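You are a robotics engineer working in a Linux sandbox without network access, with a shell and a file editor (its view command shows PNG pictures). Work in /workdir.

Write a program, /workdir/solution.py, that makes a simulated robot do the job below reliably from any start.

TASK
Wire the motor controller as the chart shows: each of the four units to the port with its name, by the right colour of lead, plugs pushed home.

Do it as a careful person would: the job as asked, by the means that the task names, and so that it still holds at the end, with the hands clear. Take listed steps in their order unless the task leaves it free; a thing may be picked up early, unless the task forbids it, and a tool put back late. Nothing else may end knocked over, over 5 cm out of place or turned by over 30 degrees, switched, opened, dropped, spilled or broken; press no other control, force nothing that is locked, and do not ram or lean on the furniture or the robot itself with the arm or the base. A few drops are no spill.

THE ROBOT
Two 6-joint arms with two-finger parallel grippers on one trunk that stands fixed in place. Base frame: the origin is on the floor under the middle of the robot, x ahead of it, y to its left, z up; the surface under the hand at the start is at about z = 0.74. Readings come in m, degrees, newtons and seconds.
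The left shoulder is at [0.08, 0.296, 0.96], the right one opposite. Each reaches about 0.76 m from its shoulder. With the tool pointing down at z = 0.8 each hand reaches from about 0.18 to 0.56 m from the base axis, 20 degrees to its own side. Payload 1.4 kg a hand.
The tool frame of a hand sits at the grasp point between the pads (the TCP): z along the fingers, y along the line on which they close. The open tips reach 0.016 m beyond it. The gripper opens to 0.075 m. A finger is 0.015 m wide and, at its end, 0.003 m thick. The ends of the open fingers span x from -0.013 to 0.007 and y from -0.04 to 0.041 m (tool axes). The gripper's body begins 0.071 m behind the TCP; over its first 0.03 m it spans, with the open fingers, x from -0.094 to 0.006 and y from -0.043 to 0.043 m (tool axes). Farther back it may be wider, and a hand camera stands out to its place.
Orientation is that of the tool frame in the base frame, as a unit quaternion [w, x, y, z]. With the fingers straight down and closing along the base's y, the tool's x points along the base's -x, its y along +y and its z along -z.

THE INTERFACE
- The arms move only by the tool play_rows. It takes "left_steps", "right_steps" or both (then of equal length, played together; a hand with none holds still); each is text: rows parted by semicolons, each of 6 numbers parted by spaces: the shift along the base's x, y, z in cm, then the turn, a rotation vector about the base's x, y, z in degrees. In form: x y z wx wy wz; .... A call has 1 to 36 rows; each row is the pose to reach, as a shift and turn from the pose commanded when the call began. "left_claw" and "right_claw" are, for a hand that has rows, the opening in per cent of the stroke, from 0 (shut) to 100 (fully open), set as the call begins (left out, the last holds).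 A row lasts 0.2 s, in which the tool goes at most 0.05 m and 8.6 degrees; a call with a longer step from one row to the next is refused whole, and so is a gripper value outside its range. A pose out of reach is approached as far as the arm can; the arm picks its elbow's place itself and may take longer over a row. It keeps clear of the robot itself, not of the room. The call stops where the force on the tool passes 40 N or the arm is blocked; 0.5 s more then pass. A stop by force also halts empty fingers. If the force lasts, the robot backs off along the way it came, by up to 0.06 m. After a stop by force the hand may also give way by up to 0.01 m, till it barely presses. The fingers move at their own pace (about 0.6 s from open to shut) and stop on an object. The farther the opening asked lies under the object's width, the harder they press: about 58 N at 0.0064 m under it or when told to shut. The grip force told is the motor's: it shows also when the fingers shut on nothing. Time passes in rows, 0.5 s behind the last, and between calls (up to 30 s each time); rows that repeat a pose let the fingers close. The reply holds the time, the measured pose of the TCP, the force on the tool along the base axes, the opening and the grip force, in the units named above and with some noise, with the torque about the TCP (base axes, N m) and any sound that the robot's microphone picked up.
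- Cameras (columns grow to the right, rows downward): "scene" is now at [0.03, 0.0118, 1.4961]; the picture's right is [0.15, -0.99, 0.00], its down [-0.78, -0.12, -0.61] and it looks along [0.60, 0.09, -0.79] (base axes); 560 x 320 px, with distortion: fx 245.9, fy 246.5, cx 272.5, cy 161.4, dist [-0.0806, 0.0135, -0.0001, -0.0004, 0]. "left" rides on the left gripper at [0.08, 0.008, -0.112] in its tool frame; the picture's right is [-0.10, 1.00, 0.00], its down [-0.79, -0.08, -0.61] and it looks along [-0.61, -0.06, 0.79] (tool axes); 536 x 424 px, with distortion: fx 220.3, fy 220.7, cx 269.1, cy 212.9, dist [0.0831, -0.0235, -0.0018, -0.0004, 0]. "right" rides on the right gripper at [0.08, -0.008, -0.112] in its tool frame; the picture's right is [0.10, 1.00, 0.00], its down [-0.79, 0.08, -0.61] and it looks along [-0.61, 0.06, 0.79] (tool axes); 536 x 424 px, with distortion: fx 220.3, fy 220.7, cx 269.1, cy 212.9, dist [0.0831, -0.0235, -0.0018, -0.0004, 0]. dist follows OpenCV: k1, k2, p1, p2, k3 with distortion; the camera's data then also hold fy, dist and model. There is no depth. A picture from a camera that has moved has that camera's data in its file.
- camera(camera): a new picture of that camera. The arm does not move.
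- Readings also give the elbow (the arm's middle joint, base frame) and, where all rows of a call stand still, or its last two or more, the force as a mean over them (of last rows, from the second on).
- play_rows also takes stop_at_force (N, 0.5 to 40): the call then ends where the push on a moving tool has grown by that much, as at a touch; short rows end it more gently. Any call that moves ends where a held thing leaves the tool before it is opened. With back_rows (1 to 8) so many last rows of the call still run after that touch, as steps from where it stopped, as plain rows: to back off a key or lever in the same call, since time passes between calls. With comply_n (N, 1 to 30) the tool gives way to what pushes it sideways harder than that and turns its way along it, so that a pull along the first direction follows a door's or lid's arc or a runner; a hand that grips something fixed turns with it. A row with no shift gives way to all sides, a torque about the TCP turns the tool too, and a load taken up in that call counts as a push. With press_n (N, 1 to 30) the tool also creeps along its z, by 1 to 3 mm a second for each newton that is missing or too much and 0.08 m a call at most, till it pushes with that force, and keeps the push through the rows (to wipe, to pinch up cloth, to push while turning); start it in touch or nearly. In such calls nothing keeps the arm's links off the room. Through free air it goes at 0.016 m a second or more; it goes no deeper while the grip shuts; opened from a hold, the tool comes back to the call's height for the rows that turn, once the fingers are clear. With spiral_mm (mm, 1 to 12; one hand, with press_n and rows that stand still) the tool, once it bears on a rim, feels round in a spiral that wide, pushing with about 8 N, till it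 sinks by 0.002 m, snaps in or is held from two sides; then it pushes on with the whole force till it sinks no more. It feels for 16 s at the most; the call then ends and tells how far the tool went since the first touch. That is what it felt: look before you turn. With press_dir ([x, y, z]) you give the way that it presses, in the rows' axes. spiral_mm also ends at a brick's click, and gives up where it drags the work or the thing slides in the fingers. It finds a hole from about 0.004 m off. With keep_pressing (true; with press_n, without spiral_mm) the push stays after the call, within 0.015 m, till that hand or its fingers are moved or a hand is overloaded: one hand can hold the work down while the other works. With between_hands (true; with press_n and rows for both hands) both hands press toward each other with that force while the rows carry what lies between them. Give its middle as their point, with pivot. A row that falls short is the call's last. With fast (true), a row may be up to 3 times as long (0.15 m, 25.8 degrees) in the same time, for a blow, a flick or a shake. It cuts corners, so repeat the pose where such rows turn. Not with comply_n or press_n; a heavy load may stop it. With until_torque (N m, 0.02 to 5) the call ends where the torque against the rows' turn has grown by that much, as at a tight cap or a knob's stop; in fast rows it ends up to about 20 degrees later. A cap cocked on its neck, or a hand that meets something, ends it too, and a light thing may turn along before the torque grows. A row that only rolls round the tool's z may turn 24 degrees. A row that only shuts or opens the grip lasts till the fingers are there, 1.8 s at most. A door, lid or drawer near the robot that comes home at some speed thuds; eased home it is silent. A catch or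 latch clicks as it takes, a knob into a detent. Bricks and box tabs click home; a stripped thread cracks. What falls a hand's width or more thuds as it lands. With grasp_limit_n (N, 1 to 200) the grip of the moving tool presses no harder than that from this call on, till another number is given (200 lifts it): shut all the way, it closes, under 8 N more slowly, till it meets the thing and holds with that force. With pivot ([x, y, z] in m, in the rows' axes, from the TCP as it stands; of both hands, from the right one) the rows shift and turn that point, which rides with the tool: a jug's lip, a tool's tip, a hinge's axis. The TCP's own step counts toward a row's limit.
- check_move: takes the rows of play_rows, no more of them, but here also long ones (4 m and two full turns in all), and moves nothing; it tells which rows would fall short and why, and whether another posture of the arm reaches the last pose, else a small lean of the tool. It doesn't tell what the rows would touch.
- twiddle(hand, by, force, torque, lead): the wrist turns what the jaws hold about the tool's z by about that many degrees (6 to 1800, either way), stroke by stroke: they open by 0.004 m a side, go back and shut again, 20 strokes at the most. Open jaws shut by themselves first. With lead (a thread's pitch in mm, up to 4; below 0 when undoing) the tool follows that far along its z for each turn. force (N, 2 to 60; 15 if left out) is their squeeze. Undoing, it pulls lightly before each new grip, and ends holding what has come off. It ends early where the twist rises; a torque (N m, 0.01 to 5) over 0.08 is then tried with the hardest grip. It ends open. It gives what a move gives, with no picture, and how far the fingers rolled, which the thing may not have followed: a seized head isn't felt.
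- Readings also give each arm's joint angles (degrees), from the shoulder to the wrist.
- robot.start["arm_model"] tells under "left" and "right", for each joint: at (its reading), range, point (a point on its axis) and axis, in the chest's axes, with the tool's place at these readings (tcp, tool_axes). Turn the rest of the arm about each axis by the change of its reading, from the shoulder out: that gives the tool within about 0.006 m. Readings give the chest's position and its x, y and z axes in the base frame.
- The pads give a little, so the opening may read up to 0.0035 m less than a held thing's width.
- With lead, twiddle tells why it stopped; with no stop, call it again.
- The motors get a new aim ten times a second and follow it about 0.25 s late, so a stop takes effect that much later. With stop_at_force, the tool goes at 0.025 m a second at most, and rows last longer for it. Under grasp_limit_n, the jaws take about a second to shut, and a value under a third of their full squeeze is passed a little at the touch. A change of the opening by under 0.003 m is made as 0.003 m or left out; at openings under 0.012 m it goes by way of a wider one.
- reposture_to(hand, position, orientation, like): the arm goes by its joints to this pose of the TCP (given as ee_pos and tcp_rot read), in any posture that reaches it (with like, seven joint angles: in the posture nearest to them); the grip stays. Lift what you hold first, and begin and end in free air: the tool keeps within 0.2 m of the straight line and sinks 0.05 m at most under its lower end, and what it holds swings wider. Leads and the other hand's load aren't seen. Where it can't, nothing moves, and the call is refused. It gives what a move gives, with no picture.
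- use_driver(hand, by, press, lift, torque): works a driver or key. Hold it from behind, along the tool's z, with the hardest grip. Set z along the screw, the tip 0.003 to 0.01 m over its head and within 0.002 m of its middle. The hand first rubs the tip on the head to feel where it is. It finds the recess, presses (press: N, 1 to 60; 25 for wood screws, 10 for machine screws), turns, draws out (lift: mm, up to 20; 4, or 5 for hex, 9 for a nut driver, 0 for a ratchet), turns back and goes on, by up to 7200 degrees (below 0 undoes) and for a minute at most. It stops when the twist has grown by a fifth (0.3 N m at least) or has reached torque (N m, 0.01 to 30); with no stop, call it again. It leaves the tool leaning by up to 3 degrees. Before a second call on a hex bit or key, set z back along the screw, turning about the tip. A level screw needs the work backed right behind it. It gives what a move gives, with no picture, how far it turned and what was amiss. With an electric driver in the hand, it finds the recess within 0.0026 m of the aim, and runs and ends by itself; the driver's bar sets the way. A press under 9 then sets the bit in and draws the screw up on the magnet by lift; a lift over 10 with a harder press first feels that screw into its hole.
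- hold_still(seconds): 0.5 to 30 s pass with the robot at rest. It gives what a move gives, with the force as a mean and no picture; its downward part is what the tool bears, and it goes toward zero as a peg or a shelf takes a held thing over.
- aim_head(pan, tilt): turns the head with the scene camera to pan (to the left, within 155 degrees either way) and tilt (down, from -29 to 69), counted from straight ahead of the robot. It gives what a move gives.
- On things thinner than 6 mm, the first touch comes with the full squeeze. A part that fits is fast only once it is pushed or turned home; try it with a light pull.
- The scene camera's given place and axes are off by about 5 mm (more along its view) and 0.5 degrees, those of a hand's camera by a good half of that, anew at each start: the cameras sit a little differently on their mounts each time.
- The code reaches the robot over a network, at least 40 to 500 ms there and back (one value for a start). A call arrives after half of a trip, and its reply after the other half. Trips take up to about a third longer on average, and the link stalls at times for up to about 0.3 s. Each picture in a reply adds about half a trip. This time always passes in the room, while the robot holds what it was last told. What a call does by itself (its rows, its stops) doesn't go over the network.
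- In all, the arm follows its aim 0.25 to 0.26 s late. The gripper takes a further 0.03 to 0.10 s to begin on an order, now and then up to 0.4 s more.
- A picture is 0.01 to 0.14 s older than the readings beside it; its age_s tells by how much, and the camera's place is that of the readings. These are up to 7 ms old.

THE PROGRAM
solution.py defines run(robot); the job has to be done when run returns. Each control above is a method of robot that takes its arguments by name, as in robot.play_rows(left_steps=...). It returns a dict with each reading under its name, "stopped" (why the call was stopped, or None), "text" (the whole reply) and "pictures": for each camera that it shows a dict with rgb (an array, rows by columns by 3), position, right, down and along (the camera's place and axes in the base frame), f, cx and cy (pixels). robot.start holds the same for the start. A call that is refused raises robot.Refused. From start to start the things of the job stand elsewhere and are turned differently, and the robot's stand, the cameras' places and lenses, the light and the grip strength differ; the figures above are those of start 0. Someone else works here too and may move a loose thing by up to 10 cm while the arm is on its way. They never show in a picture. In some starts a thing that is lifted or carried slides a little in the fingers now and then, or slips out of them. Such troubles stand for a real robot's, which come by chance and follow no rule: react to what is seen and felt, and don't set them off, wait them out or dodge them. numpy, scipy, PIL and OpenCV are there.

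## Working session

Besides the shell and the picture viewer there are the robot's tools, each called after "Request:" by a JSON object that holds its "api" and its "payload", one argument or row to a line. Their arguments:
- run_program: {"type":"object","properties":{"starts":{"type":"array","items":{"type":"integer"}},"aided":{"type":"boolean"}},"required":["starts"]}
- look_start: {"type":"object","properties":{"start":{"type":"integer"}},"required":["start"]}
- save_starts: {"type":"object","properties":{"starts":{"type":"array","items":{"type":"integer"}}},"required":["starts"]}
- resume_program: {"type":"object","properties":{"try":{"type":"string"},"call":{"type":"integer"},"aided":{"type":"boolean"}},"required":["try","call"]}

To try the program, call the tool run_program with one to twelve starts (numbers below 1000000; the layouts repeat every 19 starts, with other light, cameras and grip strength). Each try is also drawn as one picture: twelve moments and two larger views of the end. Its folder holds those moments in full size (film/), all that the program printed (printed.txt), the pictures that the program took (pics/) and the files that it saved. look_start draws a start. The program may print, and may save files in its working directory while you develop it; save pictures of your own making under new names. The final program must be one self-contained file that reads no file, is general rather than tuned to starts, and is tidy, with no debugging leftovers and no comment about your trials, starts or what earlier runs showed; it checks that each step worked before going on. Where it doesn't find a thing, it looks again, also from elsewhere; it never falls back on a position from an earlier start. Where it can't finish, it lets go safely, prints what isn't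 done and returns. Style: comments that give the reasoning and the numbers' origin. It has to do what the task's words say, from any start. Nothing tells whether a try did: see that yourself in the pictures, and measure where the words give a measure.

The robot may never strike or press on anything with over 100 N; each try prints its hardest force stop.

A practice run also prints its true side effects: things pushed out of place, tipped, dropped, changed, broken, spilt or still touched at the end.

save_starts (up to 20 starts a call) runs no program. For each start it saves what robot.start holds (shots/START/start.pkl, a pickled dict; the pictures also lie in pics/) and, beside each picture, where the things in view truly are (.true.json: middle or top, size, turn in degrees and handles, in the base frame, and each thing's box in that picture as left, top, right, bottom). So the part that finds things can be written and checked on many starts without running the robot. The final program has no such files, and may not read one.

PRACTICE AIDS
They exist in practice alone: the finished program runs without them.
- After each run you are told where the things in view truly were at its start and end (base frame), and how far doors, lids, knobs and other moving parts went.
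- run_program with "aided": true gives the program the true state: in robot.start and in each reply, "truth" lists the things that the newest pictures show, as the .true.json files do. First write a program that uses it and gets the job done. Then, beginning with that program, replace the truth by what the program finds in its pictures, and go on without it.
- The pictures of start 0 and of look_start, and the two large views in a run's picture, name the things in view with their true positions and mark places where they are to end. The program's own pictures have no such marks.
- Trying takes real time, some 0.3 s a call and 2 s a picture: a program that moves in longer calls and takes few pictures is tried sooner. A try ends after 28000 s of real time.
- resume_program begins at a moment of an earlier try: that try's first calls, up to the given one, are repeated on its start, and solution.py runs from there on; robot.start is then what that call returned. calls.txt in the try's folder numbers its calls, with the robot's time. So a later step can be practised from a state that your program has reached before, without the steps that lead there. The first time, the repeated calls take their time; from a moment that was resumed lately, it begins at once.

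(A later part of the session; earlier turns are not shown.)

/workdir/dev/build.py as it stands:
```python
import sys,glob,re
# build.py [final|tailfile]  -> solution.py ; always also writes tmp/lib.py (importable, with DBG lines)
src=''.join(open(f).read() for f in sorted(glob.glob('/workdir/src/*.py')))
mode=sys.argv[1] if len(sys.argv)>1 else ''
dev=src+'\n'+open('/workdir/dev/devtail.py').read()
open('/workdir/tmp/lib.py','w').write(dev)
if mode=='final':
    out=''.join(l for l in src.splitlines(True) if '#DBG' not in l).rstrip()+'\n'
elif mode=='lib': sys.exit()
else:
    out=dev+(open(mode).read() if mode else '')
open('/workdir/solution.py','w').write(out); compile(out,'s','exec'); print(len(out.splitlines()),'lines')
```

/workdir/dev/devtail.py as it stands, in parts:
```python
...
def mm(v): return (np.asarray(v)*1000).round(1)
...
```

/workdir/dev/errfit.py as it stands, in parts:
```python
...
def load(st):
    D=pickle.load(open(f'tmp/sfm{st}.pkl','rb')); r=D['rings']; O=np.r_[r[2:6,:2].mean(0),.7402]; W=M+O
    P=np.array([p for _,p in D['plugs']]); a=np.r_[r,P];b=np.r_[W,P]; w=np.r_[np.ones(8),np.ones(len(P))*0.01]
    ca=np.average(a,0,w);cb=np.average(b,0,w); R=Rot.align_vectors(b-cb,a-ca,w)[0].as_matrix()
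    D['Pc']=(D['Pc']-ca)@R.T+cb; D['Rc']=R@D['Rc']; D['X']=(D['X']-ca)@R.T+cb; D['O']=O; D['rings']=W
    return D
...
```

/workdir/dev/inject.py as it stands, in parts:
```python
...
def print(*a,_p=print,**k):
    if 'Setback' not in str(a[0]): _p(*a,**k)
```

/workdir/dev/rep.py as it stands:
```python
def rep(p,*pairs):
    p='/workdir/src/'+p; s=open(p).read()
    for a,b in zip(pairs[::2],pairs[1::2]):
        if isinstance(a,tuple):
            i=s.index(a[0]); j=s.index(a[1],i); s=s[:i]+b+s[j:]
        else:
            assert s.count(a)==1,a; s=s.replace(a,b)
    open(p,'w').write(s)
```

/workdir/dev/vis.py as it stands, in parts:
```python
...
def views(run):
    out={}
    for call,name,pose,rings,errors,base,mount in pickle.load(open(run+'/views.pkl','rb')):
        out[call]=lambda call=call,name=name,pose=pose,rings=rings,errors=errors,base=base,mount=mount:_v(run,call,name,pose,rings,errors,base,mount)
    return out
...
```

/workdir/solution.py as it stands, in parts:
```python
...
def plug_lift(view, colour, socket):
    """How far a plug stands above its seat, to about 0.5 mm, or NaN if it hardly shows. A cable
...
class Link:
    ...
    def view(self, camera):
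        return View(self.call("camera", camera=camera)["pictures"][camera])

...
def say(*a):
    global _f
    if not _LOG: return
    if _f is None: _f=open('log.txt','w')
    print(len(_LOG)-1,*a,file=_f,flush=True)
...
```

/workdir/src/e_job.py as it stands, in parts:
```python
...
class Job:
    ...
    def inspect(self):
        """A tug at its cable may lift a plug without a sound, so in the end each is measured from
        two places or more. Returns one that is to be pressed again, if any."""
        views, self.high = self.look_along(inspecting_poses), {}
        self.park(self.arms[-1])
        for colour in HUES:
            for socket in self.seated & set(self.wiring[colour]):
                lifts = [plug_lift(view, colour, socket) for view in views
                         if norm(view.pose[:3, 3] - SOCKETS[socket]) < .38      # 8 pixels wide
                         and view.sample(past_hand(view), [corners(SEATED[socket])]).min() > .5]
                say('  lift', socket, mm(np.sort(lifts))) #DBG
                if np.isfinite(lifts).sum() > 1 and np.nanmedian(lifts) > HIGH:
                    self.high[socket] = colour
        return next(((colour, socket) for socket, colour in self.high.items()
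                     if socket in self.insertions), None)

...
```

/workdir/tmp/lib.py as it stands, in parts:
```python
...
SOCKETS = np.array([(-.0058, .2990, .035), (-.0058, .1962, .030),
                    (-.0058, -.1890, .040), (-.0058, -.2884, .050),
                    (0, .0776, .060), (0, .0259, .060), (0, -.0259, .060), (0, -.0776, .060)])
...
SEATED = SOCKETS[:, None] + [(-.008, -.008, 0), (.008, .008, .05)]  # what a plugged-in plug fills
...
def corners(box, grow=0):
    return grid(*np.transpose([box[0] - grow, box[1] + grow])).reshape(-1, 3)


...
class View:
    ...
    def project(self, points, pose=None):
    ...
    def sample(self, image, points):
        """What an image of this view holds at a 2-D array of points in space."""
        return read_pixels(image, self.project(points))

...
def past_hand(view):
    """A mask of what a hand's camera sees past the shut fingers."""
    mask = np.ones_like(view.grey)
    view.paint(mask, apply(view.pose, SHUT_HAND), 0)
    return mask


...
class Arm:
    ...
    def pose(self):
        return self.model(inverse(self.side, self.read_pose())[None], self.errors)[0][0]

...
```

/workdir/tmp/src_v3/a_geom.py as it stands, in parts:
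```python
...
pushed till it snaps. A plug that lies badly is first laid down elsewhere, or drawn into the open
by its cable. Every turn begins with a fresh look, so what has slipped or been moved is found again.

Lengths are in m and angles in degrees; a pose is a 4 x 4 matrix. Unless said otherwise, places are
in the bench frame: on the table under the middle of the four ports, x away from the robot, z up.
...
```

Request:
{"api": "resume_program", "payload": {
  "try": "068_start141",
  "call": 539,
  "aided": true
}}

```text
start 141: the program ran to its end; ended at 1096 s after 67 calls; force stops 0; side effects: none; picture: runs/072_start141/film.png
truly, at the start (base frame, m): yellow lead middle [0.399, -0.007, 0.743]; yellow plug middle [0.399, 0.258, 0.747], turned 172.0 degrees; yellow plug middle [0.4, -0.272, 0.747], turned 8.0 degrees; red lead middle [0.307, -0.066, 0.743]; red plug middle [0.283, 0.197, 0.747], turned 177.0 degrees; red plug middle [0.333, -0.33, 0.747], turned 14.0 degrees; blue lead middle [0.341, 0.112, 0.743]; blue plug middle [0.319, 0.376, 0.747], turned 13.0 degrees; blue plug middle [0.363, -0.152, 0.747], turned 177.0 degrees; green lead middle [0.428, 0.089, 0.743]; green plug middle [0.424, 0.353, 0.747], turned 9.0 degrees; green plug middle [0.432, -0.176, 0.747], turned 9.0 degrees
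truly, at the end (base frame, m): yellow lead middle [0.565, 0.152, 0.839]; yellow plug middle [0.528, 0.309, 0.791], turned -96.0 degrees; yellow plug middle [0.534, 0.035, 0.816], turned -93.0 degrees; red lead middle [0.551, -0.118, 0.864]; red plug middle [0.533, 0.087, 0.816], turned -21.0 degrees; red plug middle [0.527, -0.28, 0.805], turned 93.0 degrees; blue lead middle [0.512, 0.048, 0.834]; blue plug middle [0.527, 0.207, 0.785], turned -10.0 degrees; blue plug middle [0.533, -0.068, 0.816], turned 123.0 degrees; green lead middle [0.522, -0.048, 0.832]; green plug middle [0.533, -0.016, 0.815], turned -33.0 degrees; green plug middle [0.527, -0.181, 0.795], turned 114.0 degrees
All eight plugs are home.
25 == green WHEEL port
36   PUSH 13 [ -9.9  -0.9 -23.8] [ 6. -0. 14.]
40   seat 0.1
```

```bash
cd /workdir/dev && python - <<'E'
import pickle
L=pickle.load(open('/workdir/runs/072_start141/log.pkl','rb')); last=None
for i,(n,k,r) in enumerate(L):
    T=r.get('truth',[]); s=[(t['name'][0],[round(1000*x) for x in t['centre']]) for t in T if 'lead' in t['name'] and t['name'][0] in 'rb'],[t['tilt'] for t in T if 'plug' in t['name']]
    if n!='camera' and (i<6 or i%4==1): print(i,r.get('time'),list(k)[:1],*s)
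E
```

```text
0 984.2 [] [('r', [549, -115, 872]), ('b', [514, 47, 833])] [1, 2, 0, 0, 0, 2, 0, 1]
1 985.6 ['seconds'] [('r', [549, -115, 872]), ('b', [514, 47, 833])] [1, 2, 0, 0, 0, 2, 0, 1]
2 986.8 ['pan'] [('r', [549, -115, 872]), ('b', [514, 47, 833])] [1, 2, 0, 0, 0, 2, 0, 1]
4 990.4 ['left_steps'] [('r', [549, -115, 872]), ('b', [514, 47, 833])] [1, 2, 0, 0, 0, 2, 0, 1]
17 1008.6 ['right_steps'] [('r', [549, -115, 872]), ('b', [514, 47, 833])] [1, 2, 0, 0, 0, 2, 0, 1]
21 1012.5 ['right_steps'] [('r', [549, -115, 872]), ('b', [514, 47, 833])] [1, 2, 0, 0, 0, 2, 0, 1]
25 1019.7 ['right_steps'] [('r', [549, -115, 872]), ('b', [514, 47, 833])] [1, 2, 0, 0, 0, 2, 0, 1]
29 1035.1 ['left_steps'] [('r', [553, -119, 864]), ('b', [513, 47, 836])] [1, 2, 1, 0, 0, 2, 3, 1]
33 1040.2 ['left_steps'] [('r', [555, -122, 865]), ('b', [514, 48, 834])] [1, 2, 3, 0, 0, 2, 4, 1]
37 1048.5 ['left_steps'] [('r', [554, -120, 862]), ('b', [511, 49, 835])] [1, 2, 3, 0, 0, 1, 1, 1]
41 1054.4 ['left_steps'] [('r', [551, -118, 864]), ('b', [512, 48, 834])] [1, 2, 3, 0, 1, 1, 1, 1]
57 1082.8 ['right_steps'] [('r', [551, -118, 864]), ('b', [512, 48, 834])] [1, 2, 3, 0, 1, 1, 1, 1]
61 1086.8 ['right_steps'] [('r', [551, -118, 864]), ('b', [512, 48, 834])] [1, 2, 3, 0, 1, 1, 1, 1]
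65 1090.8 ['right_steps'] [('r', [551, -118, 864]), ('b', [512, 48, 834])] [1, 2, 3, 0, 1, 1, 1, 1]
```

```bash
cd /workdir && python dev/build.py final && python dev/lint.py && awk 'length>100{print FILENAME":"FNR}' solution.py; rm -rf tmp/src_v4; cp -r src tmp/src_v4; python dev/build.py
```

```text
1591 lines
undefined []
unused ['_', '__init__', 'run']
attrs unused []
long []
dbg []
1686 lines
```

Request:
{"api": "run_program", "payload": {
  "starts": [141,146,148,129,124,156,160,162,165,167],
  "aided": true
}}

```text
start 141: the program ran to its end; ended at 783 s after 434 calls; force stops 0; side effects: none; picture: runs/073_start141/film.png
truly, at the start (base frame, m): yellow lead middle [0.399, -0.007, 0.743]; yellow plug middle [0.399, 0.258, 0.747], turned 172.0 degrees; yellow plug middle [0.4, -0.272, 0.747], turned 8.0 degrees; red lead middle [0.307, -0.066, 0.743]; red plug middle [0.283, 0.197, 0.747], turned 177.0 degrees; red plug middle [0.333, -0.33, 0.747], turned 14.0 degrees; blue lead middle [0.341, 0.112, 0.743]; blue plug middle [0.319, 0.376, 0.747], turned 13.0 degrees; blue plug middle [0.363, -0.152, 0.747], turned 177.0 degrees; green lead middle [0.428, 0.089, 0.743]; green plug middle [0.424, 0.353, 0.747], turned 9.0 degrees; green plug middle [0.432, -0.176, 0.747], turned 9.0 degrees
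truly, at the end (base frame, m): yellow lead middle [0.596, 0.164, 0.838]; yellow plug middle [0.527, 0.31, 0.79], turned -80.0 degrees; yellow plug middle [0.533, 0.036, 0.815], turned -155.0 degrees; red lead middle [0.572, -0.109, 0.887]; red plug middle [0.533, 0.088, 0.815], turned -25.0 degrees; red plug middle [0.527, -0.28, 0.805], turned 152.0 degrees; blue lead middle [0.493, 0.063, 0.81]; blue plug middle [0.527, 0.207, 0.785], turned -10.0 degrees; blue plug middle [0.533, -0.068, 0.815], turned 146.0 degrees; green lead middle [0.547, -0.033, 0.84]; green plug middle [0.533, -0.016, 0.815], turned -32.0 degrees; green plug middle [0.527, -0.18, 0.795], turned 116.0 degrees
All eight plugs are home.

start 146: the program ran to its end; ended at 845 s after 521 calls; force stops 0; side effects: none; picture: runs/073_start146/film.png
truly, at the start (base frame, m): yellow lead middle [0.409, 0.153, 0.743]; yellow plug middle [0.402, 0.415, 0.747], turned 5.0 degrees; yellow plug middle [0.395, -0.107, 0.747], turned 176.0 degrees; red lead middle [0.318, 0.041, 0.743]; red plug middle [0.334, 0.305, 0.747], turned 168.0 degrees; red plug middle [0.303, -0.223, 0.747], turned 5.0 degrees; blue lead middle [0.417, -0.028, 0.744]; blue plug middle [0.369, 0.231, 0.747], turned -180.0 degrees; blue plug middle [0.46, -0.288, 0.747], turned 17.0 degrees; green lead middle [0.447, 0.12, 0.744]; green plug middle [0.433, 0.384, 0.747], turned 9.0 degrees; green plug middle [0.48, -0.142, 0.753], turned -90.0 degrees
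truly, at the end (base frame, m): yellow lead middle [0.494, 0.211, 0.795]; yellow plug middle [0.527, 0.36, 0.79], turned 7.0 degrees; yellow plug middle [0.533, 0.086, 0.815], turned -140.0 degrees; red lead middle [0.572, -0.058, 0.889]; red plug middle [0.533, 0.138, 0.815], turned -20.0 degrees; red plug middle [0.527, -0.23, 0.805], turned 157.0 degrees; blue lead middle [0.545, 0.105, 0.842]; blue plug middle [0.527, 0.257, 0.785], turned -95.0 degrees; blue plug middle [0.533, -0.019, 0.815], turned -144.0 degrees; green lead middle [0.537, 0.009, 0.84]; green plug middle [0.533, 0.034, 0.815], turned -27.0 degrees; green plug middle [0.527, -0.13, 0.795], turned 111.0 degrees
Setback: the blue plug has moved.
All eight plugs are home.

start 148: the program ran to its end; ended at 757 s after 436 calls; force stops 0; side effects: none; picture: runs/073_start148/film.png
truly, at the start (base frame, m): yellow lead middle [0.388, -0.107, 0.743]; yellow plug middle [0.41, 0.157, 0.747], turned 7.0 degrees; yellow plug middle [0.368, -0.371, 0.747], turned 4.0 degrees; red lead middle [0.299, -0.082, 0.743]; red plug middle [0.29, 0.183, 0.747], turned 174.0 degrees; red plug middle [0.309, -0.346, 0.747], turned 10.0 degrees; blue lead middle [0.357, 0.012, 0.743]; blue plug middle [0.349, 0.276, 0.747], turned 10.0 degrees; blue plug middle [0.365, -0.253, 0.747], turned 174.0 degrees; green lead middle [0.41, 0.011, 0.743]; green plug middle [0.391, 0.275, 0.747], turned 12.0 degrees; green plug middle [0.428, -0.253, 0.747], turned 12.0 degrees
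truly, at the end (base frame, m): yellow lead middle [0.536, 0.078, 0.829]; yellow plug middle [0.527, 0.26, 0.79], turned 84.0 degrees; yellow plug middle [0.533, -0.014, 0.815], turned -150.0 degrees; red lead middle [0.573, -0.158, 0.887]; red plug middle [0.533, 0.038, 0.815], turned -28.0 degrees; red plug middle [0.527, -0.33, 0.805], turned 148.0 degrees; blue lead middle [0.503, 0.023, 0.8]; blue plug middle [0.527, 0.157, 0.785], turned 13.0 degrees; blue plug middle [0.533, -0.118, 0.815], turned -159.0 degrees; green lead middle [0.549, -0.096, 0.838]; green plug middle [0.533, -0.066, 0.815], turned -36.0 degrees; green plug middle [0.527, -0.23, 0.796], turned -74.0 degrees
All eight plugs are home.

start 129: the program ran to its end; ended at 1351 s after 644 calls; force stops 0; side effects: none; picture: runs/073_start129/film.png
truly, at the start (base frame, m): yellow lead middle [0.388, -0.107, 0.743]; yellow plug middle [0.41, 0.157, 0.747], turned 7.0 degrees; yellow plug middle [0.368, -0.371, 0.747], turned 4.0 degrees; red lead middle [0.299, -0.082, 0.743]; red plug middle [0.29, 0.183, 0.747], turned 174.0 degrees; red plug middle [0.309, -0.346, 0.747], turned 10.0 degrees; blue lead middle [0.357, 0.012, 0.743]; blue plug middle [0.349, 0.276, 0.747], turned 10.0 degrees; blue plug middle [0.365, -0.253, 0.747], turned 174.0 degrees; green lead middle [0.41, 0.011, 0.743]; green plug middle [0.391, 0.275, 0.747], turned 12.0 degrees; green plug middle [0.428, -0.253, 0.747], turned 12.0 degrees
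truly, at the end (base frame, m): yellow lead middle [0.54, 0.086, 0.834]; yellow plug middle [0.527, 0.26, 0.79], turned 175.0 degrees; yellow plug middle [0.533, -0.014, 0.816], turned 151.0 degrees; red lead middle [0.578, -0.159, 0.872]; red plug middle [0.533, 0.038, 0.815], turned -29.0 degrees; red plug middle [0.527, -0.33, 0.805], turned 167.0 degrees; blue lead middle [0.506, 0.027, 0.801]; blue plug middle [0.527, 0.157, 0.785], turned 14.0 degrees; blue plug middle [0.533, -0.118, 0.815], turned -157.0 degrees; green lead middle [0.512, -0.076, 0.829]; green plug middle [0.533, -0.066, 0.815], turned -36.0 degrees; green plug middle [0.527, -0.23, 0.795], turned -19.0 degrees
Setback: the plug does not snap into the LAMP port.
Setback: the yellow plug has moved.
Setback: the yellow plug has moved.
All eight plugs are home.

start 124: the program ran to its end; ended at 961 s after 590 calls; force stops 0; side effects: none; picture: runs/073_start124/film.png
truly, at the start (base frame, m): yellow lead middle [0.428, -0.15, 0.743]; yellow plug middle [0.496, 0.095, 0.747], turned -50.0 degrees; yellow plug middle [0.425, -0.413, 0.747], turned 173.0 degrees; red lead middle [0.343, -0.172, 0.743]; red plug middle [0.321, 0.092, 0.747], turned 20.0 degrees; red plug middle [0.369, -0.436, 0.747], turned 176.0 degrees; blue lead middle [0.401, 0.078, 0.743]; blue plug middle [0.437, 0.34, 0.747], turned 36.0 degrees; blue plug middle [0.379, -0.185, 0.747], turned 41.0 degrees; green lead middle [0.424, -0.03, 0.746]; green plug middle [0.373, 0.215, 0.747], turned 23.0 degrees; green plug middle [0.321, -0.24, 0.748], turned 119.0 degrees
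truly, at the end (base frame, m): yellow lead middle [0.511, 0.098, 0.812]; yellow plug middle [0.527, 0.259, 0.79], turned -5.0 degrees; yellow plug middle [0.533, -0.014, 0.815], turned -148.0 degrees; red lead middle [0.574, -0.133, 0.865]; red plug middle [0.533, 0.038, 0.815], turned 108.0 degrees; red plug middle [0.527, -0.33, 0.805], turned 176.0 degrees; blue lead middle [0.492, 0.009, 0.803]; blue plug middle [0.527, 0.157, 0.785], turned -21.0 degrees; blue plug middle [0.533, -0.118, 0.815], turned 172.0 degrees; green lead middle [0.505, -0.081, 0.814]; green plug middle [0.533, -0.066, 0.815], turned 51.0 degrees; green plug middle [0.527, -0.23, 0.795], turned -80.0 degrees; rivet pack middle [0.375, 0.875, 0.748], turned 5.0 degrees
All eight plugs are home.

start 156: the program ran to its end; ended at 1303 s after 682 calls; force stops 0; side effects: none; picture: runs/073_start156/film.png
truly, at the start (base frame, m): yellow lead middle [0.412, -0.041, 0.747]; yellow plug middle [0.457, 0.198, 0.748], turned 15.0 degrees; yellow plug middle [0.362, -0.281, 0.747], turned -162.0 degrees; red lead middle [0.384, -0.047, 0.743]; red plug middle [0.341, 0.21, 0.747], turned 6.0 degrees; red plug middle [0.43, -0.305, 0.747], turned 14.0 degrees; blue lead middle [0.459, 0.188, 0.743]; blue plug middle [0.456, 0.453, 0.747], turned 9.0 degrees; blue plug middle [0.463, -0.076, 0.747], turned 173.0 degrees; green lead middle [0.417, 0.075, 0.743]; green plug middle [0.397, 0.339, 0.747], turned 15.0 degrees; green plug middle [0.435, -0.189, 0.747], turned 12.0 degrees
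truly, at the end (base frame, m): yellow lead middle [0.513, 0.169, 0.83]; yellow plug middle [0.527, 0.359, 0.791], turned -84.0 degrees; yellow plug middle [0.533, 0.086, 0.816], turned 111.0 degrees; red lead middle [0.575, -0.06, 0.871]; red plug middle [0.533, 0.138, 0.815], turned -41.0 degrees; red plug middle [0.527, -0.23, 0.805], turned 158.0 degrees; blue lead middle [0.517, 0.138, 0.808]; blue plug middle [0.527, 0.257, 0.785], turned -5.0 degrees; blue plug middle [0.533, -0.018, 0.815], turned -66.0 degrees; green lead middle [0.508, 0.006, 0.817]; green plug middle [0.533, 0.034, 0.815], turned -27.0 degrees; green plug middle [0.527, -0.13, 0.795], turned 30.0 degrees
Setback: the fingers closed to 0 mm, not on the blue cable.
Setback: the plug does not snap into the PEDAL port.
All eight plugs are home.

start 160: the program ran to its end; ended at 781 s after 432 calls; force stops 0; side effects: none; picture: runs/073_start160/film.png
truly, at the start (base frame, m): yellow lead middle [0.399, -0.007, 0.743]; yellow plug middle [0.399, 0.258, 0.747], turned 172.0 degrees; yellow plug middle [0.4, -0.272, 0.747], turned 8.0 degrees; red lead middle [0.307, -0.066, 0.743]; red plug middle [0.283, 0.197, 0.747], turned 177.0 degrees; red plug middle [0.333, -0.33, 0.747], turned 14.0 degrees; blue lead middle [0.341, 0.112, 0.743]; blue plug middle [0.319, 0.376, 0.747], turned 13.0 degrees; blue plug middle [0.363, -0.152, 0.747], turned 177.0 degrees; green lead middle [0.428, 0.089, 0.743]; green plug middle [0.424, 0.353, 0.747], turned 9.0 degrees; green plug middle [0.432, -0.176, 0.747], turned 9.0 degrees
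truly, at the end (base frame, m): yellow lead middle [0.505, 0.171, 0.807]; yellow plug middle [0.527, 0.31, 0.79], turned -29.0 degrees; yellow plug middle [0.533, 0.036, 0.815], turned -152.0 degrees; red lead middle [0.576, -0.108, 0.886]; red plug middle [0.533, 0.088, 0.815], turned -25.0 degrees; red plug middle [0.528, -0.28, 0.806], turned 151.0 degrees; blue lead middle [0.513, 0.047, 0.831]; blue plug middle [0.527, 0.207, 0.785], turned -9.0 degrees; blue plug middle [0.533, -0.068, 0.815], turned 124.0 degrees; green lead middle [0.547, -0.033, 0.84]; green plug middle [0.533, -0.016, 0.815], turned -32.0 degrees; green plug middle [0.527, -0.18, 0.795], turned 116.0 degrees
All eight plugs are home.

start 162: the program ran to its end; ended at 830 s after 456 calls; force stops 0; side effects: none; picture: runs/073_start162/film.png
truly, at the start (base frame, m): yellow lead middle [0.428, -0.15, 0.743]; yellow plug middle [0.496, 0.095, 0.747], turned -50.0 degrees; yellow plug middle [0.425, -0.413, 0.747], turned 173.0 degrees; red lead middle [0.343, -0.172, 0.743]; red plug middle [0.321, 0.092, 0.747], turned 20.0 degrees; red plug middle [0.369, -0.436, 0.747], turned 176.0 degrees; blue lead middle [0.401, 0.078, 0.743]; blue plug middle [0.437, 0.34, 0.747], turned 36.0 degrees; blue plug middle [0.379, -0.185, 0.747], turned 41.0 degrees; green lead middle [0.424, -0.03, 0.746]; green plug middle [0.373, 0.215, 0.747], turned 23.0 degrees; green plug middle [0.321, -0.24, 0.748], turned 119.0 degrees
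truly, at the end (base frame, m): yellow lead middle [0.496, 0.082, 0.801]; yellow plug middle [0.527, 0.259, 0.79], turned -95.0 degrees; yellow plug middle [0.533, -0.014, 0.815], turned -149.0 degrees; red lead middle [0.514, -0.139, 0.858]; red plug middle [0.533, 0.038, 0.815], turned 109.0 degrees; red plug middle [0.527, -0.33, 0.805], turned 177.0 degrees; blue lead middle [0.535, 0.02, 0.835]; blue plug middle [0.527, 0.157, 0.785], turned -14.0 degrees; blue plug middle [0.533, -0.118, 0.815], turned 171.0 degrees; green lead middle [0.499, -0.089, 0.809]; green plug middle [0.533, -0.066, 0.815], turned 55.0 degrees; green plug middle [0.527, -0.23, 0.795], turned -77.0 degrees
All eight plugs are home.

start 165: the program ran to its end; ended at 1062 s after 610 calls; force stops 0; side effects: none; picture: runs/073_start165/film.png
truly, at the start (base frame, m): yellow lead middle [0.409, 0.153, 0.743]; yellow plug middle [0.402, 0.415, 0.747], turned 5.0 degrees; yellow plug middle [0.395, -0.107, 0.747], turned 176.0 degrees; red lead middle [0.318, 0.041, 0.743]; red plug middle [0.334, 0.305, 0.747], turned 168.0 degrees; red plug middle [0.303, -0.223, 0.747], turned 5.0 degrees; blue lead middle [0.417, -0.028, 0.744]; blue plug middle [0.369, 0.231, 0.747], turned -180.0 degrees; blue plug middle [0.46, -0.288, 0.747], turned 17.0 degrees; green lead middle [0.447, 0.12, 0.744]; green plug middle [0.433, 0.384, 0.747], turned 9.0 degrees; green plug middle [0.48, -0.142, 0.753], turned -90.0 degrees
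truly, at the end (base frame, m): yellow lead middle [0.494, 0.21, 0.797]; yellow plug middle [0.527, 0.36, 0.79], turned 7.0 degrees; yellow plug middle [0.533, 0.086, 0.816], turned -123.0 degrees; red lead middle [0.575, -0.06, 0.879]; red plug middle [0.533, 0.138, 0.815], turned -20.0 degrees; red plug middle [0.527, -0.23, 0.805], turned 159.0 degrees; blue lead middle [0.511, 0.097, 0.82]; blue plug middle [0.528, 0.257, 0.785], turned -90.0 degrees; blue plug middle [0.533, -0.019, 0.815], turned -147.0 degrees; green lead middle [0.51, 0.022, 0.827]; green plug middle [0.533, 0.034, 0.815], turned -27.0 degrees; green plug middle [0.527, -0.13, 0.795], turned 113.0 degrees
Setback: the plug does not snap into the LAMP port.
All eight plugs are home.

start 167: the program ran to its end; ended at 1018 s after 545 calls; force stops 0; side effects: none; picture: runs/073_start167/film.png
truly, at the start (base frame, m): yellow lead middle [0.388, -0.107, 0.743]; yellow plug middle [0.41, 0.157, 0.747], turned 7.0 degrees; yellow plug middle [0.368, -0.371, 0.747], turned 4.0 degrees; red lead middle [0.299, -0.082, 0.743]; red plug middle [0.29, 0.183, 0.747], turned 174.0 degrees; red plug middle [0.309, -0.346, 0.747], turned 10.0 degrees; blue lead middle [0.357, 0.012, 0.743]; blue plug middle [0.349, 0.276, 0.747], turned 10.0 degrees; blue plug middle [0.365, -0.253, 0.747], turned 174.0 degrees; green lead middle [0.41, 0.011, 0.743]; green plug middle [0.391, 0.275, 0.747], turned 12.0 degrees; green plug middle [0.428, -0.253, 0.747], turned 12.0 degrees
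truly, at the end (base frame, m): yellow lead middle [0.497, 0.084, 0.8]; yellow plug middle [0.527, 0.26, 0.79], turned -3.0 degrees; yellow plug middle [0.533, -0.014, 0.815], turned -149.0 degrees; red lead middle [0.577, -0.159, 0.875]; red plug middle [0.533, 0.038, 0.815], turned -27.0 degrees; red plug middle [0.527, -0.33, 0.805], turned 148.0 degrees; blue lead middle [0.604, 0.031, 0.845]; blue plug middle [0.527, 0.157, 0.785], turned 17.0 degrees; blue plug middle [0.533, -0.118, 0.815], turned -159.0 degrees; green lead middle [0.501, -0.08, 0.809]; green plug middle [0.533, -0.066, 0.815], turned -34.0 degrees; green plug middle [0.526, -0.229, 0.796], turned 64.0 degrees
Setback: stopped in row 12 (left hand): the force on the tool changed by as much as was asked; the commanded pose now lies on the row's line, as far along as the tool got.
All eight plugs are home.
```

```bash
cd /workdir/runs; python - <<'E'
import glob,numpy as np
M=[];few=0
for r in sorted(glob.glob('073*')):
    out=[]
    for l in open(r+'/log.txt'):
        if ' lift ' in l:
            k=int(l.split()[2]); v=np.array(l.split('[')[1].rstrip(']\n').split(),float); n=np.isfinite(v).sum(); out.append((k,'%d:%.1f/%d'%(k,np.nanmedian(v) if n else np.nan,n)))
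    print(r[-3:],*[o[1] for o in sorted(out)],'seat max',max(float(l.split()[2]) for l in open(r+'/log.txt') if ' seat ' in l))
E
for r in 167 129 156 165; do echo "-- $r"; grep -E "==|TROUBLE|pinch|drag| way|lay" 073_start$r/log.txt | cut -c1-90 | sed 's/  */ /g' | tr '\n' '|'; echo; done
```

```text
124 0:-0.5/2 1:-0.4/4 2:-0.6/3 3:-0.5/3 4:-0.3/5 5:-0.6/5 6:-0.3/7 7:-0.4/2 seat max 0.5
129 0:-0.9/1 1:-1.0/4 2:-0.7/3 3:-0.5/3 4:0.2/5 5:-2.1/5 6:-0.5/6 7:-0.3/3 seat max 0.5
141 0:-1.1/2 1:-1.2/3 2:-0.8/2 3:-0.9/1 4:-0.5/4 5:-0.5/6 6:-0.7/5 7:-0.6/5 seat max 1.2
146 0:-0.4/3 1:0.0/3 2:-0.2/3 3:-0.7/1 4:0.0/3 5:0.5/6 6:-3.5/4 7:-0.1/6 seat max 0.3
148 0:-1.0/1 1:-1.4/4 2:-1.1/3 3:-1.0/3 4:-0.5/4 5:-2.6/4 6:-1.0/5 7:-0.6/3 seat max 0.4
156 0:-0.8/3 1:-0.6/3 2:-0.9/3 3:-0.1/1 4:-0.8/3 5:-0.4/5 6:-0.4/5 7:-0.4/4 seat max 0.4
160 0:-0.7/2 1:-0.7/3 2:-0.8/2 3:-0.4/2 4:-0.3/4 5:-0.1/5 6:-0.2/5 7:-0.5/4 seat max 1.3
162 0:-0.8/1 1:-0.8/4 2:-1.3/3 3:-0.7/3 4:-0.6/5 5:-0.3/5 6:-0.2/6 7:-0.2/4 seat max 0.3
165 0:-1.0/3 1:-0.2/3 2:-0.3/3 3:-0.9/1 4:-0.8/3 5:-0.5/6 6:-0.7/6 7:-0.2/4 seat max 0.3
167 0:-0.7/2 1:-0.8/4 2:0.5/3 3:-0.2/3 4:-0.3/4 5:-0.4/5 6:-0.2/6 7:-0.1/4 seat max 0.8
-- 167
60 == green WHEEL port|91 ! play_rows None snap|102 == green WHEEL unit|134 ! play_rows None snap|145 == yellow LAMP port|188 ! play_rows None snap|199 == yellow LAMP unit|240 pinch right [-36.1 -83.9 87.2] az -38 el -75.0 [-172.3 7.2 52.2]|247 drag 0.0024|248 way 0.0024 [-2.5, -0.6, -3.5]|249 way 0.0024 [4.7, 3.0, 0.3]|250 way 0.0024 [-0.2, -1.1, 2.4]|255 == yellow LAMP unit|296 pinch left [-66.4 -19. 35.3] az -10 el -65.0 [-206.1 45.6 39.5]|303 drag 0.003|304 way 0.003 [2.5, -4.6, -1.9]|305 ! play_rows stopped in row 12 (left hand): the force on the tool changed by as much|305 TROUBLE stopped in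 row 12 (left hand): the force on the tool changed by as much as was|310 == yellow LAMP unit|346 ! play_rows None snap|357 == blue KEYS port|386 ! play_rows None snap|397 == blue KEYS unit|432 ! play_rows None snap|443 == red PEDAL port|471 ! play_rows None snap|482 == red PEDAL unit|512 ! play_rows None snap|
-- 129
60 == green WHEEL port|94 ! play_rows None snap|105 == green WHEEL unit|146 ! play_rows None snap|157 == yellow LAMP port|197 TROUBLE the plug does not snap into the LAMP port|201 lay [-130. -175. 8.] az -75 el 0.0 0.015|214 == yellow LAMP port|255 pinch right [20.6 13.9 74.4] az 0 el -57.9 [-121.4 10.9 42.9]|261 drag 0.0022|262 way 0.0021 [-0.4, 0.1, -2.7]|263 way 0.0021 [3.1, 2.5, 0.4]|264 way 0.0021 [0.0, 1.2, 2.4]|269 == yellow LAMP port|284 TROUBLE the yellow plug has moved|289 == yellow LAMP port|303 lay [-130. -125. 8.] az -75 el 0.0 0.015|314 == yellow LAMP port|331 TROUBLE the yellow plug has moved|336 == yellow LAMP port|399 ! play_rows None snap|411 == yellow LAMP unit|447 ! play_rows None snap|458 == blue KEYS port|485 ! play_rows None snap|496 == blue KEYS unit|528 ! play_rows None snap|539 == red PEDAL port|571 ! play_rows None snap|582 == red PEDAL unit|611 ! play_rows None snap|
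-- 156
60 == green WHEEL port|95 ! play_rows None snap|107 == green WHEEL unit|139 ! play_rows None snap|150 == yellow LAMP port|191 ! play_rows None snap|202 == yellow LAMP unit|212 lay [-115. 150. 8.] az 75 el 0.0 0.015|223 == yellow LAMP unit|257 ! play_rows None snap|268 == blue KEYS unit|304 ! play_rows None snap|315 == blue KEYS port|354 pinch left [ 40.2 157. 93.8] az 0 el -60.0 [-129. 154.6 56.3]|363 drag 0.0|363 TROUBLE the fingers closed to 0 mm, not on the blue cable|369 == blue KEYS port|408 pinch left [-85.3 33.4 13.6] az -70 el -57.9 [-203.2 47.4 40. ]|414 drag 0.0021|415 way 0.0022 [2.2, 0.1, -2.3]|416 way 0.0022 [2.8, 0.7, -2.9]|417 way 0.0022 [-0.7, 0.9, 1.9]|422 == blue KEYS port|452 ! play_rows None snap|463 == red PEDAL port|502 TROUBLE the plug does not snap into the PEDAL port|504 lay [-190. 150. 8.] az 95 el 0.0 0.015|517 == red PEDAL port|556 pinch left [ 32.5 197.6 95.4] az -49 el -57.9 [-73.5 181.8 65.9]|564 drag 0.0022|565 way 0.0022 [-0.2, 1.2, -3.9]|566 way 0.0022 [8.6, 5.5, -3.7]|567 way 0.0022 [3.1, 6.0, 2.7]|572 == red PEDAL port|605 ! play_rows None snap|616 == red PEDAL unit|649 ! play_rows None snap|
-- 165
60 == green WHEEL port|97 ! play_rows None snap|108 == green WHEEL unit|149 pinch right [ -71. -166.3 15.4] az -70 el -75.0 [-200.4 -145.5 41.2]|156 drag 0.0022|157 way 0.0022 [4.6, 2.6, -2.3]|158 way 0.0022 [3.9, 3.9, -2.3]|159 way 0.0022 [0.5, 1.2, 0.7]|164 == green WHEEL unit|198 ! play_rows None snap|209 == yellow LAMP port|248 TROUBLE the plug does not snap into the LAMP port|252 lay [-145. -175. 8.] az -75 el 0.0 0.015|265 == yellow LAMP port|306 pinch left [-8.1 26.4 74.3] az -26 el -78.0 [-109.6 -2.6 47.7]|313 drag 0.0025|314 way 0.0024 [0.7, 0.3, -3.2]|315 way 0.0023 [5.1, -2.9, -0.4]|316 way 0.0023 [0.5, 0.7, 1.5]|321 == yellow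 LAMP port|355 ! play_rows None snap|366 == yellow LAMP unit|397 ! play_rows None snap|408 == blue KEYS port|442 ! play_rows None snap|453 == blue KEYS unit|493 ! play_rows None snap|504 == red PEDAL port|535 ! play_rows None snap|546 == red PEDAL unit|577 ! play_rows None snap|
```

```bash
cd /workdir/dev && python - <<'E'
import pickle
L=pickle.load(open('/workdir/runs/073_start167/log.pkl','rb'))
for i in (303,304,305,306,307):
    n,k,r=L[i]; print(i,r.get('time'),r.get('left_ee_pos'),r.get('left_ft_force'),r.get('left_grip_width'),[(t['name'][0],t['centre'],t['tilt']) for t in r.get('truth',[]) if t['name'] in('yellow plug','green plug')])
E
grep -h -E " lift (0|3) " ../runs/073*/log.txt | cut -d' ' -f4- | tr '\n' ' '; python show.py 073_start167 1 254 299 309 | tail -1; cat show.py
```

```text
303 561.0 [0.4673, -0.0684, 0.7838] [-4.3, 4.9, 0.8] 0.003 [('y', [0.482, 0.091, 0.748], 90), ('y', [0.533, -0.014, 0.815], 0), ('g', [0.533, -0.066, 0.815], 0), ('g', [0.527, -0.23, 0.795], 1)]
304 563.0 [0.466, -0.0655, 0.8055] [2.5, -4.6, -1.9] 0.003 [('y', [0.481, 0.09, 0.751], 79), ('y', [0.533, -0.014, 0.815], 0), ('g', [0.533, -0.066, 0.815], 0), ('g', [0.527, -0.23, 0.795], 1)]
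305 570.1 [0.3689, -0.0676, 0.8454] [2.9, -2.7, -1.3] 0.0027 [('y', [0.446, 0.053, 0.754], 58), ('y', [0.533, -0.014, 0.815], 1), ('g', [0.533, -0.066, 0.815], 1), ('g', [0.526, -0.229, 0.796], 5)]
306 571.9 [0.3633, -0.0591, 0.8397] [0.1, 0.8, 1.2] 0.0259 [('y', [0.449, 0.063, 0.748], 90), ('y', [0.533, -0.014, 0.815], 1), ('g', [0.533, -0.066, 0.815], 1), ('g', [0.526, -0.229, 0.796], 3)]
307 573.7 [0.342, -0.0472, 0.868] [2.6, -4.1, -0.5] 0.0259 [('y', [0.449, 0.063, 0.748], 90), ('y', [0.533, -0.014, 0.815], 1), ('g', [0.533, -0.066, 0.815], 1), ('g', [0.526, -0.229, 0.796], 3)]
lift 3 [-0.5 -0.5 -0.5] lift 0 [-0.5 -0.4] lift 3 [-0.5 -0.5 -0.3] lift 0 [-0.9] lift 3 [-0.9] lift 0 [-1.3 -0.9] lift 3 [-0.7] lift 0 [-0.5 -0.4  0.2] lift 3 [-1.  -1.  -0.9] lift 0 [-1.] lift 3 [-0.1] lift 0 [-0.9 -0.8 -0.7] lift 3 [-0.6 -0.3] lift 0 [-1.  -0.4] lift 3 [-1.2 -0.7 -0.2] lift 0 [-0.8] lift 3 [-0.9] lift 0 [-1.  -1.  -0.2] lift 3 [-0.3 -0.2  0.3] lift 0 [-0.7 -0.7] # show.py RUN scale calls...
from vis import *
run=glob.glob('/workdir/runs/'+sys.argv[1])[0]; k=float(sys.argv[2]); ims=[]
for c in sys.argv[3:]:
    c=min(picmap(run),key=lambda x:abs(x-int(c)+.1)); im=cv2.imread(picfile(run,c))
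    if im.shape[1]==560: im=cv2.resize(im[50:262,130:398],(536,424),interpolation=cv2.INTER_CUBIC)
    im=cv2.resize(im,None,fx=k,fy=k,interpolation=cv2.INTER_AREA); cv2.putText(im,str(c),(2,12),0,.45,(0,255,255)); ims.append(im)
sheet(ims,min(len(ims),int(3.1/k)),'/workdir/tmp/b.png')
```

View /workdir/tmp/b.png

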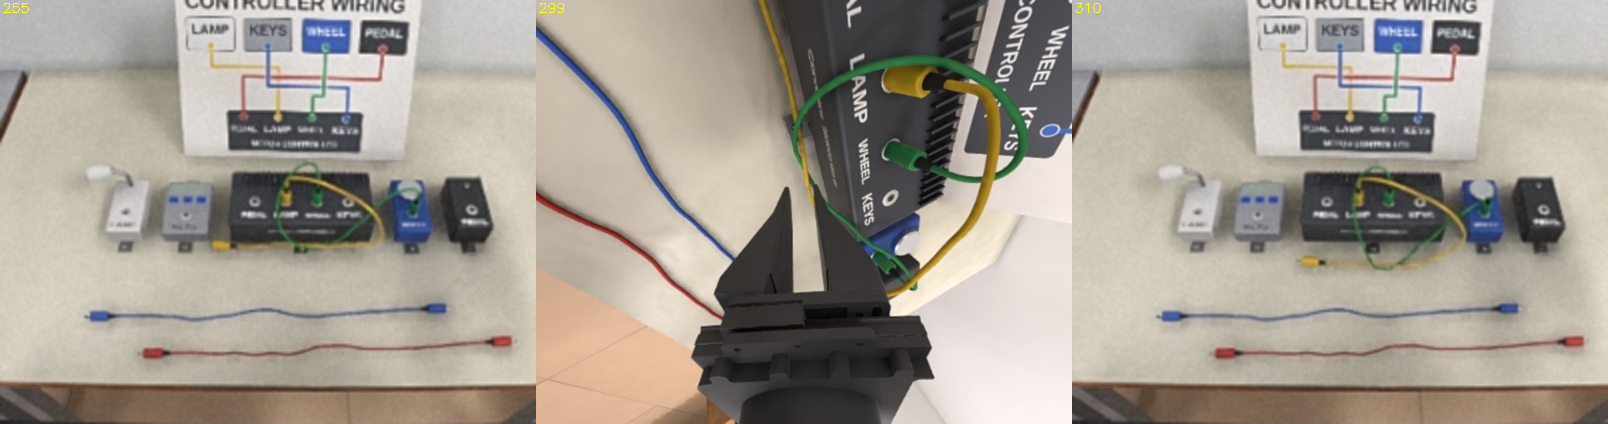

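```bash
cd /workdir/dev && python - <<'E'
from vis import *
for r,k in (('129',0),('146',3),('160',0)):
    run='/workdir/runs/073_start'+r; V=views(run); c0=[int(l.split()[0]) for l in open(run+'/log.txt') if 'SWEEP' in l][-1]
    for c in V:
        if c>c0:
            v=V[c]()
            if (v.name=='left')==(k==0): print(r,mm(v.pose[:3,3]),mm(norm(v.pose[:3,3]-SOCKETS[k])),v.project(SOCKETS[k]).round(),v.sample(past_hand(v),[corners(SEATED[k])]).round())
E
```

```text
129 [-264.8  334.4  123. ] 275.8 [[256. 128.]] [[1. 1. 1. 1. 1. 1. 1. 0.]]
129 [-256.6  279.1  125.9] 267.5 [[370.  99.]] [[1. 1. 1. 1. 1. 1. 1. 1.]]
129 [-240.2  217.3  125.6] 264.3 [[569.  30.]] [[0. 0. 0. 0. 0. 0. 0. 0.]]
129 [-225.8  142.9  120.7] 283.0 [[1448. -296.]] [[0. 0. 0. 0. 0. 0. 0. 0.]]
129 [-216.    67.7  124.4] 325.1 [[ 79093. -29237.]] [[0. 0. 0. 0. 0. 0. 0. 0.]]
146 [-258.7 -345.6  124.5] 269.8 [[285. 139.]] [[1. 0. 1. 1. 1. 0. 1. 1.]]
146 [-244.8 -283.   124.4] 250.4 [[166. 112.]] [[1. 1. 1. 1. 1. 1. 1. 1.]]
146 [-230.8 -219.8  124.6] 246.8 [[-39.  45.]] [[0. 0. 0. 0. 0. 0. 0. 0.]]
146 [-217.2 -142.9  122.7] 266.7 [[-1137.  -334.]] [[0. 0. 0. 0. 0. 0. 0. 0.]]
146 [-205.3  -66.7  124.7] 307.4 [[-77096. -25239.]] [[0. 0. 0. 0. 0. 0. 0. 0.]]
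160 [-273.5  312.   123.2] 282.1 [[242. 132.]] [[1. 1. 1. 1. 1. 1. 1. 1.]]
160 [-269.4  263.4  126.3] 281.2 [[345. 111.]] [[1. 1. 1. 1. 1. 1. 1. 1.]]
160 [-256.5  204.5  121.7] 281.6 [[515.  69.]] [[ 1.  1. -0.  0.  1.  1.  1.  1.]]
160 [-239.1  140.2  123.6] 295.8 [[991. -98.]] [[0. 0. 0. 0. 0. 0. 0. 0.]]
160 [-224.    68.   124.4] 330.1 [[ 80928. -29250.]] [[0. 0. 0. 0. 0. 0. 0. 0.]]
```

```bash
cd /workdir/dev && cat > /tmp/ed.py <<'E'
from rep import rep
rep('e_job.py',
('                lifts = [plug_lift(view',"                say('  lift'"),'''                ends = SOCKETS[socket] + np.outer((-.005, .032), Z)
                lifts = [plug_lift(view, colour, socket) for view in views
                         if norm(view.pose[:3, 3] - SOCKETS[socket]) < .38      # 8 pixels wide
                         and view.sample(past_hand(view), [ends]).min() > .5]
''')
E
python - < /tmp/ed.py; python build.py lib; cat > t_insp2.py <<'E'
from vis import *
W={"yellow":(0,5),"blue":(1,7),"green":(2,6),"red":(3,4)}; COL={k:c for c in W for k in W[c]}
for run in sorted(sum((glob.glob('/workdir/runs/'+g) for g in sys.argv[1:]),[])):
    V=views(run); c0=[int(l.split()[0]) for l in open(run+'/log.txt') if 'SWEEP - 0 1 2 3 4 5 6 7' in l][0]; vs=[V[c]() for c in V if c0<c<c0+26]; out=[]
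    for k in range(8):
        h=[plug_lift(v,COL[k],k) for v in vs if norm(v.pose[:3,3]-SOCKETS[k])<.38 and v.sample(past_hand(v),[SOCKETS[k]+np.outer((-.005,.032),Z)]).min()>.5]
        out.append('%.1f/%d'%(1000*np.nanmedian(h),np.isfinite(h).sum()))
    print(run[-12:],*out)
E
python t_insp2.py '073*' '072*'; cd ..; python dev/build.py final && python dev/lint.py && awk 'length>100{print FILENAME":"FNR}' solution.py; rm -rf tmp/src_v4; cp -r src tmp/src_v4; cp solution.py tmp/final_v4.py; sed -n '/def stands_high/,$p' solution.py
```

```text
072_start141 -0.1/3 -0.3/4 -0.3/4 -0.6/2 -0.5/5 -0.3/7 2.5/7 -0.1/7
073_start124 -0.4/2 -0.4/4 -0.7/4 -0.5/3 -0.3/7 -0.8/7 -0.3/7 0.1/3
073_start129 -0.8/2 -1.1/4 -0.7/5 -0.5/3 0.1/7 -2.1/5 -0.7/7 -0.1/5
073_start141 -0.9/3 -1.1/4 -0.7/4 -1.1/2 -0.5/5 -0.5/7 -0.9/7 -0.7/7
073_start146 -0.4/3 -0.2/5 -0.2/4 -0.9/2 0.0/5 0.4/7 -2.5/5 -0.2/7
073_start148 -1.3/2 -1.3/4 -1.0/4 -1.0/3 -0.5/6 -2.6/6 -0.9/6 -0.4/4
073_start156 -0.8/3 -0.9/4 -0.7/4 -0.4/2 -0.3/5 -0.4/6 -0.3/6 -0.4/6
073_start160 -0.4/3 -0.9/4 -0.5/4 -0.5/2 -0.3/4 -0.1/7 -0.2/7 -0.3/5
073_start162 -1.0/2 -0.8/4 -0.9/4 -0.7/3 -0.6/6 -0.1/6 -0.2/6 -0.3/5
073_start165 -1.0/3 -0.5/4 -0.1/4 -0.6/2 -0.8/5 -0.5/7 -0.7/7 -0.1/6
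073_start167 -0.7/2 -0.8/4 0.4/4 -0.2/3 -0.3/5 -0.3/6 -0.2/7 -0.4/5
1592 lines
undefined []
unused ['_', '__init__', 'run']
attrs unused []
long []
dbg []
    def stands_high(self, arm, colour, socket):
        """A plug may snap with a cable under its shoulder, which lifts it by 2 mm or more once it
        is free. Both hands' cameras have to agree on that."""
        return all(plug_lift(watcher.look(), colour, socket) > HIGH
                   for watcher in (self.other(arm), arm))

    def seat(self, insertion, colour):
        """Get the plug home and the hand away, or else come away with the plug."""
        arm, socket = insertion.arm, insertion.socket
        try:
            if insertion.snapped:
                insertion.regrip()
            else:
                insertion.shed_cables(Obstacles(self.seated))
                self.find_hole(insertion, colour)
            insertion.drive_home()
            insertion.release()
            if self.turns[socket] < PATIENCE / 2 and self.stands_high(arm, colour, socket):
                insertion.unplug()
                raise Trouble(f"the {colour} plug stands high in the {SOCKET_NAMES[socket]}")
        except Trouble:
            if not insertion.snapped:
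                self.balked.add(socket)
                arm.go(insertion.hand(0, 0, -20), .005)
                raise
            insertion.release()
        self.seated.add(socket)
        arm.held = None
        arm.go(lifted(insertion.hand(-90, 0, 0), .11), .02)
        self.park(self.other(arm))

    def plug_in(self, arm, colour, socket):
        self.insertions[socket] = Insertion(arm, socket, self.aim(arm, colour, socket))
        self.seat(self.insertions[socket], colour)

    def press_again(self, colour, socket):
        """Go back to a plug, once for each time that it went in, and hold it as it was held."""
        earlier = self.insertions.pop(socket)
        arm, helper = earlier.arm, self.other(earlier.arm)
        self.travel(arm, lifted(earlier.hand(-100, 0, 0), .125), ASTRIDE)
        self.travel(helper, watching_pose(helper, socket, earlier.hand(0, 0, -33)), 0)
        self.seated.remove(socket)
        arm.held = earlier.held
        self.seat(Insertion(arm, socket, earlier.yaw, snapped=True), colour)

    # ---- the whole job
    def next_socket(self):
        """Short leads first, as the long ones stretch across them, and of a lead's two ends the
        one that drags the other least. A socket that takes many turns waits for the others."""
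        def order(step):
            colour, socket = step
            side = self.arms_for(colour, socket)[0].side
            far_end = min(self.plugs[colour], key=lambda plug: side * plug[1, 3], default=np.eye(4))
            return (self.turns[socket] // 6, np.ptp(SOCKETS[list(self.wiring[colour]), 1]),
                    norm(far_end[:3, 3] - SOCKETS[socket]))

        return min(((colour, socket) for colour in HUES for socket in self.wiring[colour]
                    if socket not in self.seated and self.turns[socket] < PATIENCE),
                   key=order, default=None)

    def inspect(self):
        """A tug at its cable may lift a plug without a sound, so in the end each is measured from
        two places or more. Returns one that is to be pressed again, if any."""
        views, self.high = self.look_along(inspecting_poses), {}
        self.park(self.arms[-1])
        for colour in HUES:
            for socket in self.seated & set(self.wiring[colour]):
                ends = SOCKETS[socket] + np.outer((-.005, .032), Z)
                lifts = [plug_lift(view, colour, socket) for view in views
                         if norm(view.pose[:3, 3] - SOCKETS[socket]) < .38      # 8 pixels wide
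                         and view.sample(past_hand(view), [ends]).min() > .5]
                if np.isfinite(lifts).sum() > 1 and np.nanmedian(lifts) > HIGH:
                    self.high[socket] = colour
        return next(((colour, socket) for socket, colour in self.high.items()
                     if socket in self.insertions), None)

    def take_turn(self, colour, socket):
        """Plug one socket, or at least get its plug to a better place: by the cable if the plug is
        not seen, if there is no room to take it, or after three failed turns."""
        if socket in self.seated:
            return self.press_again(colour, socket)
        if socket in self.balked:
            self.balked.remove(socket)
            return self.uncover(socket)
        side, grasp = self.arms_for(colour, socket)[0].side, None
        if self.plugs[colour] and self.failures[socket] % 4 < 3:
            plug = max(self.plugs[colour], key=lambda plug: side * plug[1, 3])
            grasp, plug = self.reach_for(colour, socket, plug)
        if not grasp:
            return self.pull_out(colour, socket)
        self.take(grasp, colour, plug)
        # Full pads read 13 mm; less means that only their tips hold it, so a better lie is tried.
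        firm = grasp.arm.read("grip_width") > .0125 or len(self.laid[socket]) > 2
        step = self.plug_in if grasp.purpose == "plug" and firm else self.lay_down
        return step(grasp.arm, colour, socket)

    def let_go(self, arm, colour, socket):
        """After trouble: lay down what is still held, or else open the hand and draw it back."""
        with suppress(Trouble):
            if arm.held is not None and arm.grip(0) > .002:
                self.park(self.other(arm))
                self.lay_down(arm, colour, socket)
        with suppress(Trouble):
            if arm.held is not None or arm.pose[2, 3] < .22:
                arm.held = None
                arm.grip(SLIM)
                arm.back_off(.04)

    def work(self):
        """Turn by turn; a turn that fails before it has a socket counts under None."""
        while self.turns[None] < PATIENCE:
            colour = socket = None
            try:
                if self.base is None:
                    self.orient()
                for arm in self.arms:
                    self.calibrate(arm)
                self.survey()
                colour, socket = self.next_socket() or self.inspect() or (None, None)
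                if socket is None:
                    break
                self.take_turn(colour, socket)
                self.failures[socket] = 0
            except Trouble as trouble:
                print(f"Setback: {trouble}.")
                self.failures[socket] += 1
                for arm in self.arms:
                    self.let_go(arm, colour, socket)
            self.turns[socket] += 1
        left = [name for socket, name in enumerate(SOCKET_NAMES)
                if socket not in self.seated or socket in self.high]
        print("No plug is home in: " + ", ".join(left) if left else "All eight plugs are home.")


def run(robot):
    Job(robot).work()
```

```bash
cd /workdir/dev && cat > /tmp/ed.py <<'E'
from rep import rep
rep('a_geom.py','so what has slipped or been moved is found again.\n','so what has slipped or been moved is found again.\nIn the end the height of every plug is measured, and one that is not home is pressed again.\n')
E
python - < /tmp/ed.py; cd ..; python dev/build.py final && python dev/lint.py && awk 'length>100{print FILENAME":"FNR}' solution.py; rm -rf tmp/src_v4; cp -r src tmp/src_v4; cp solution.py tmp/final_v4.py
```

```text
1593 lines
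undefined []
unused ['_', '__init__', 'run']
attrs unused []
long []
dbg []
```

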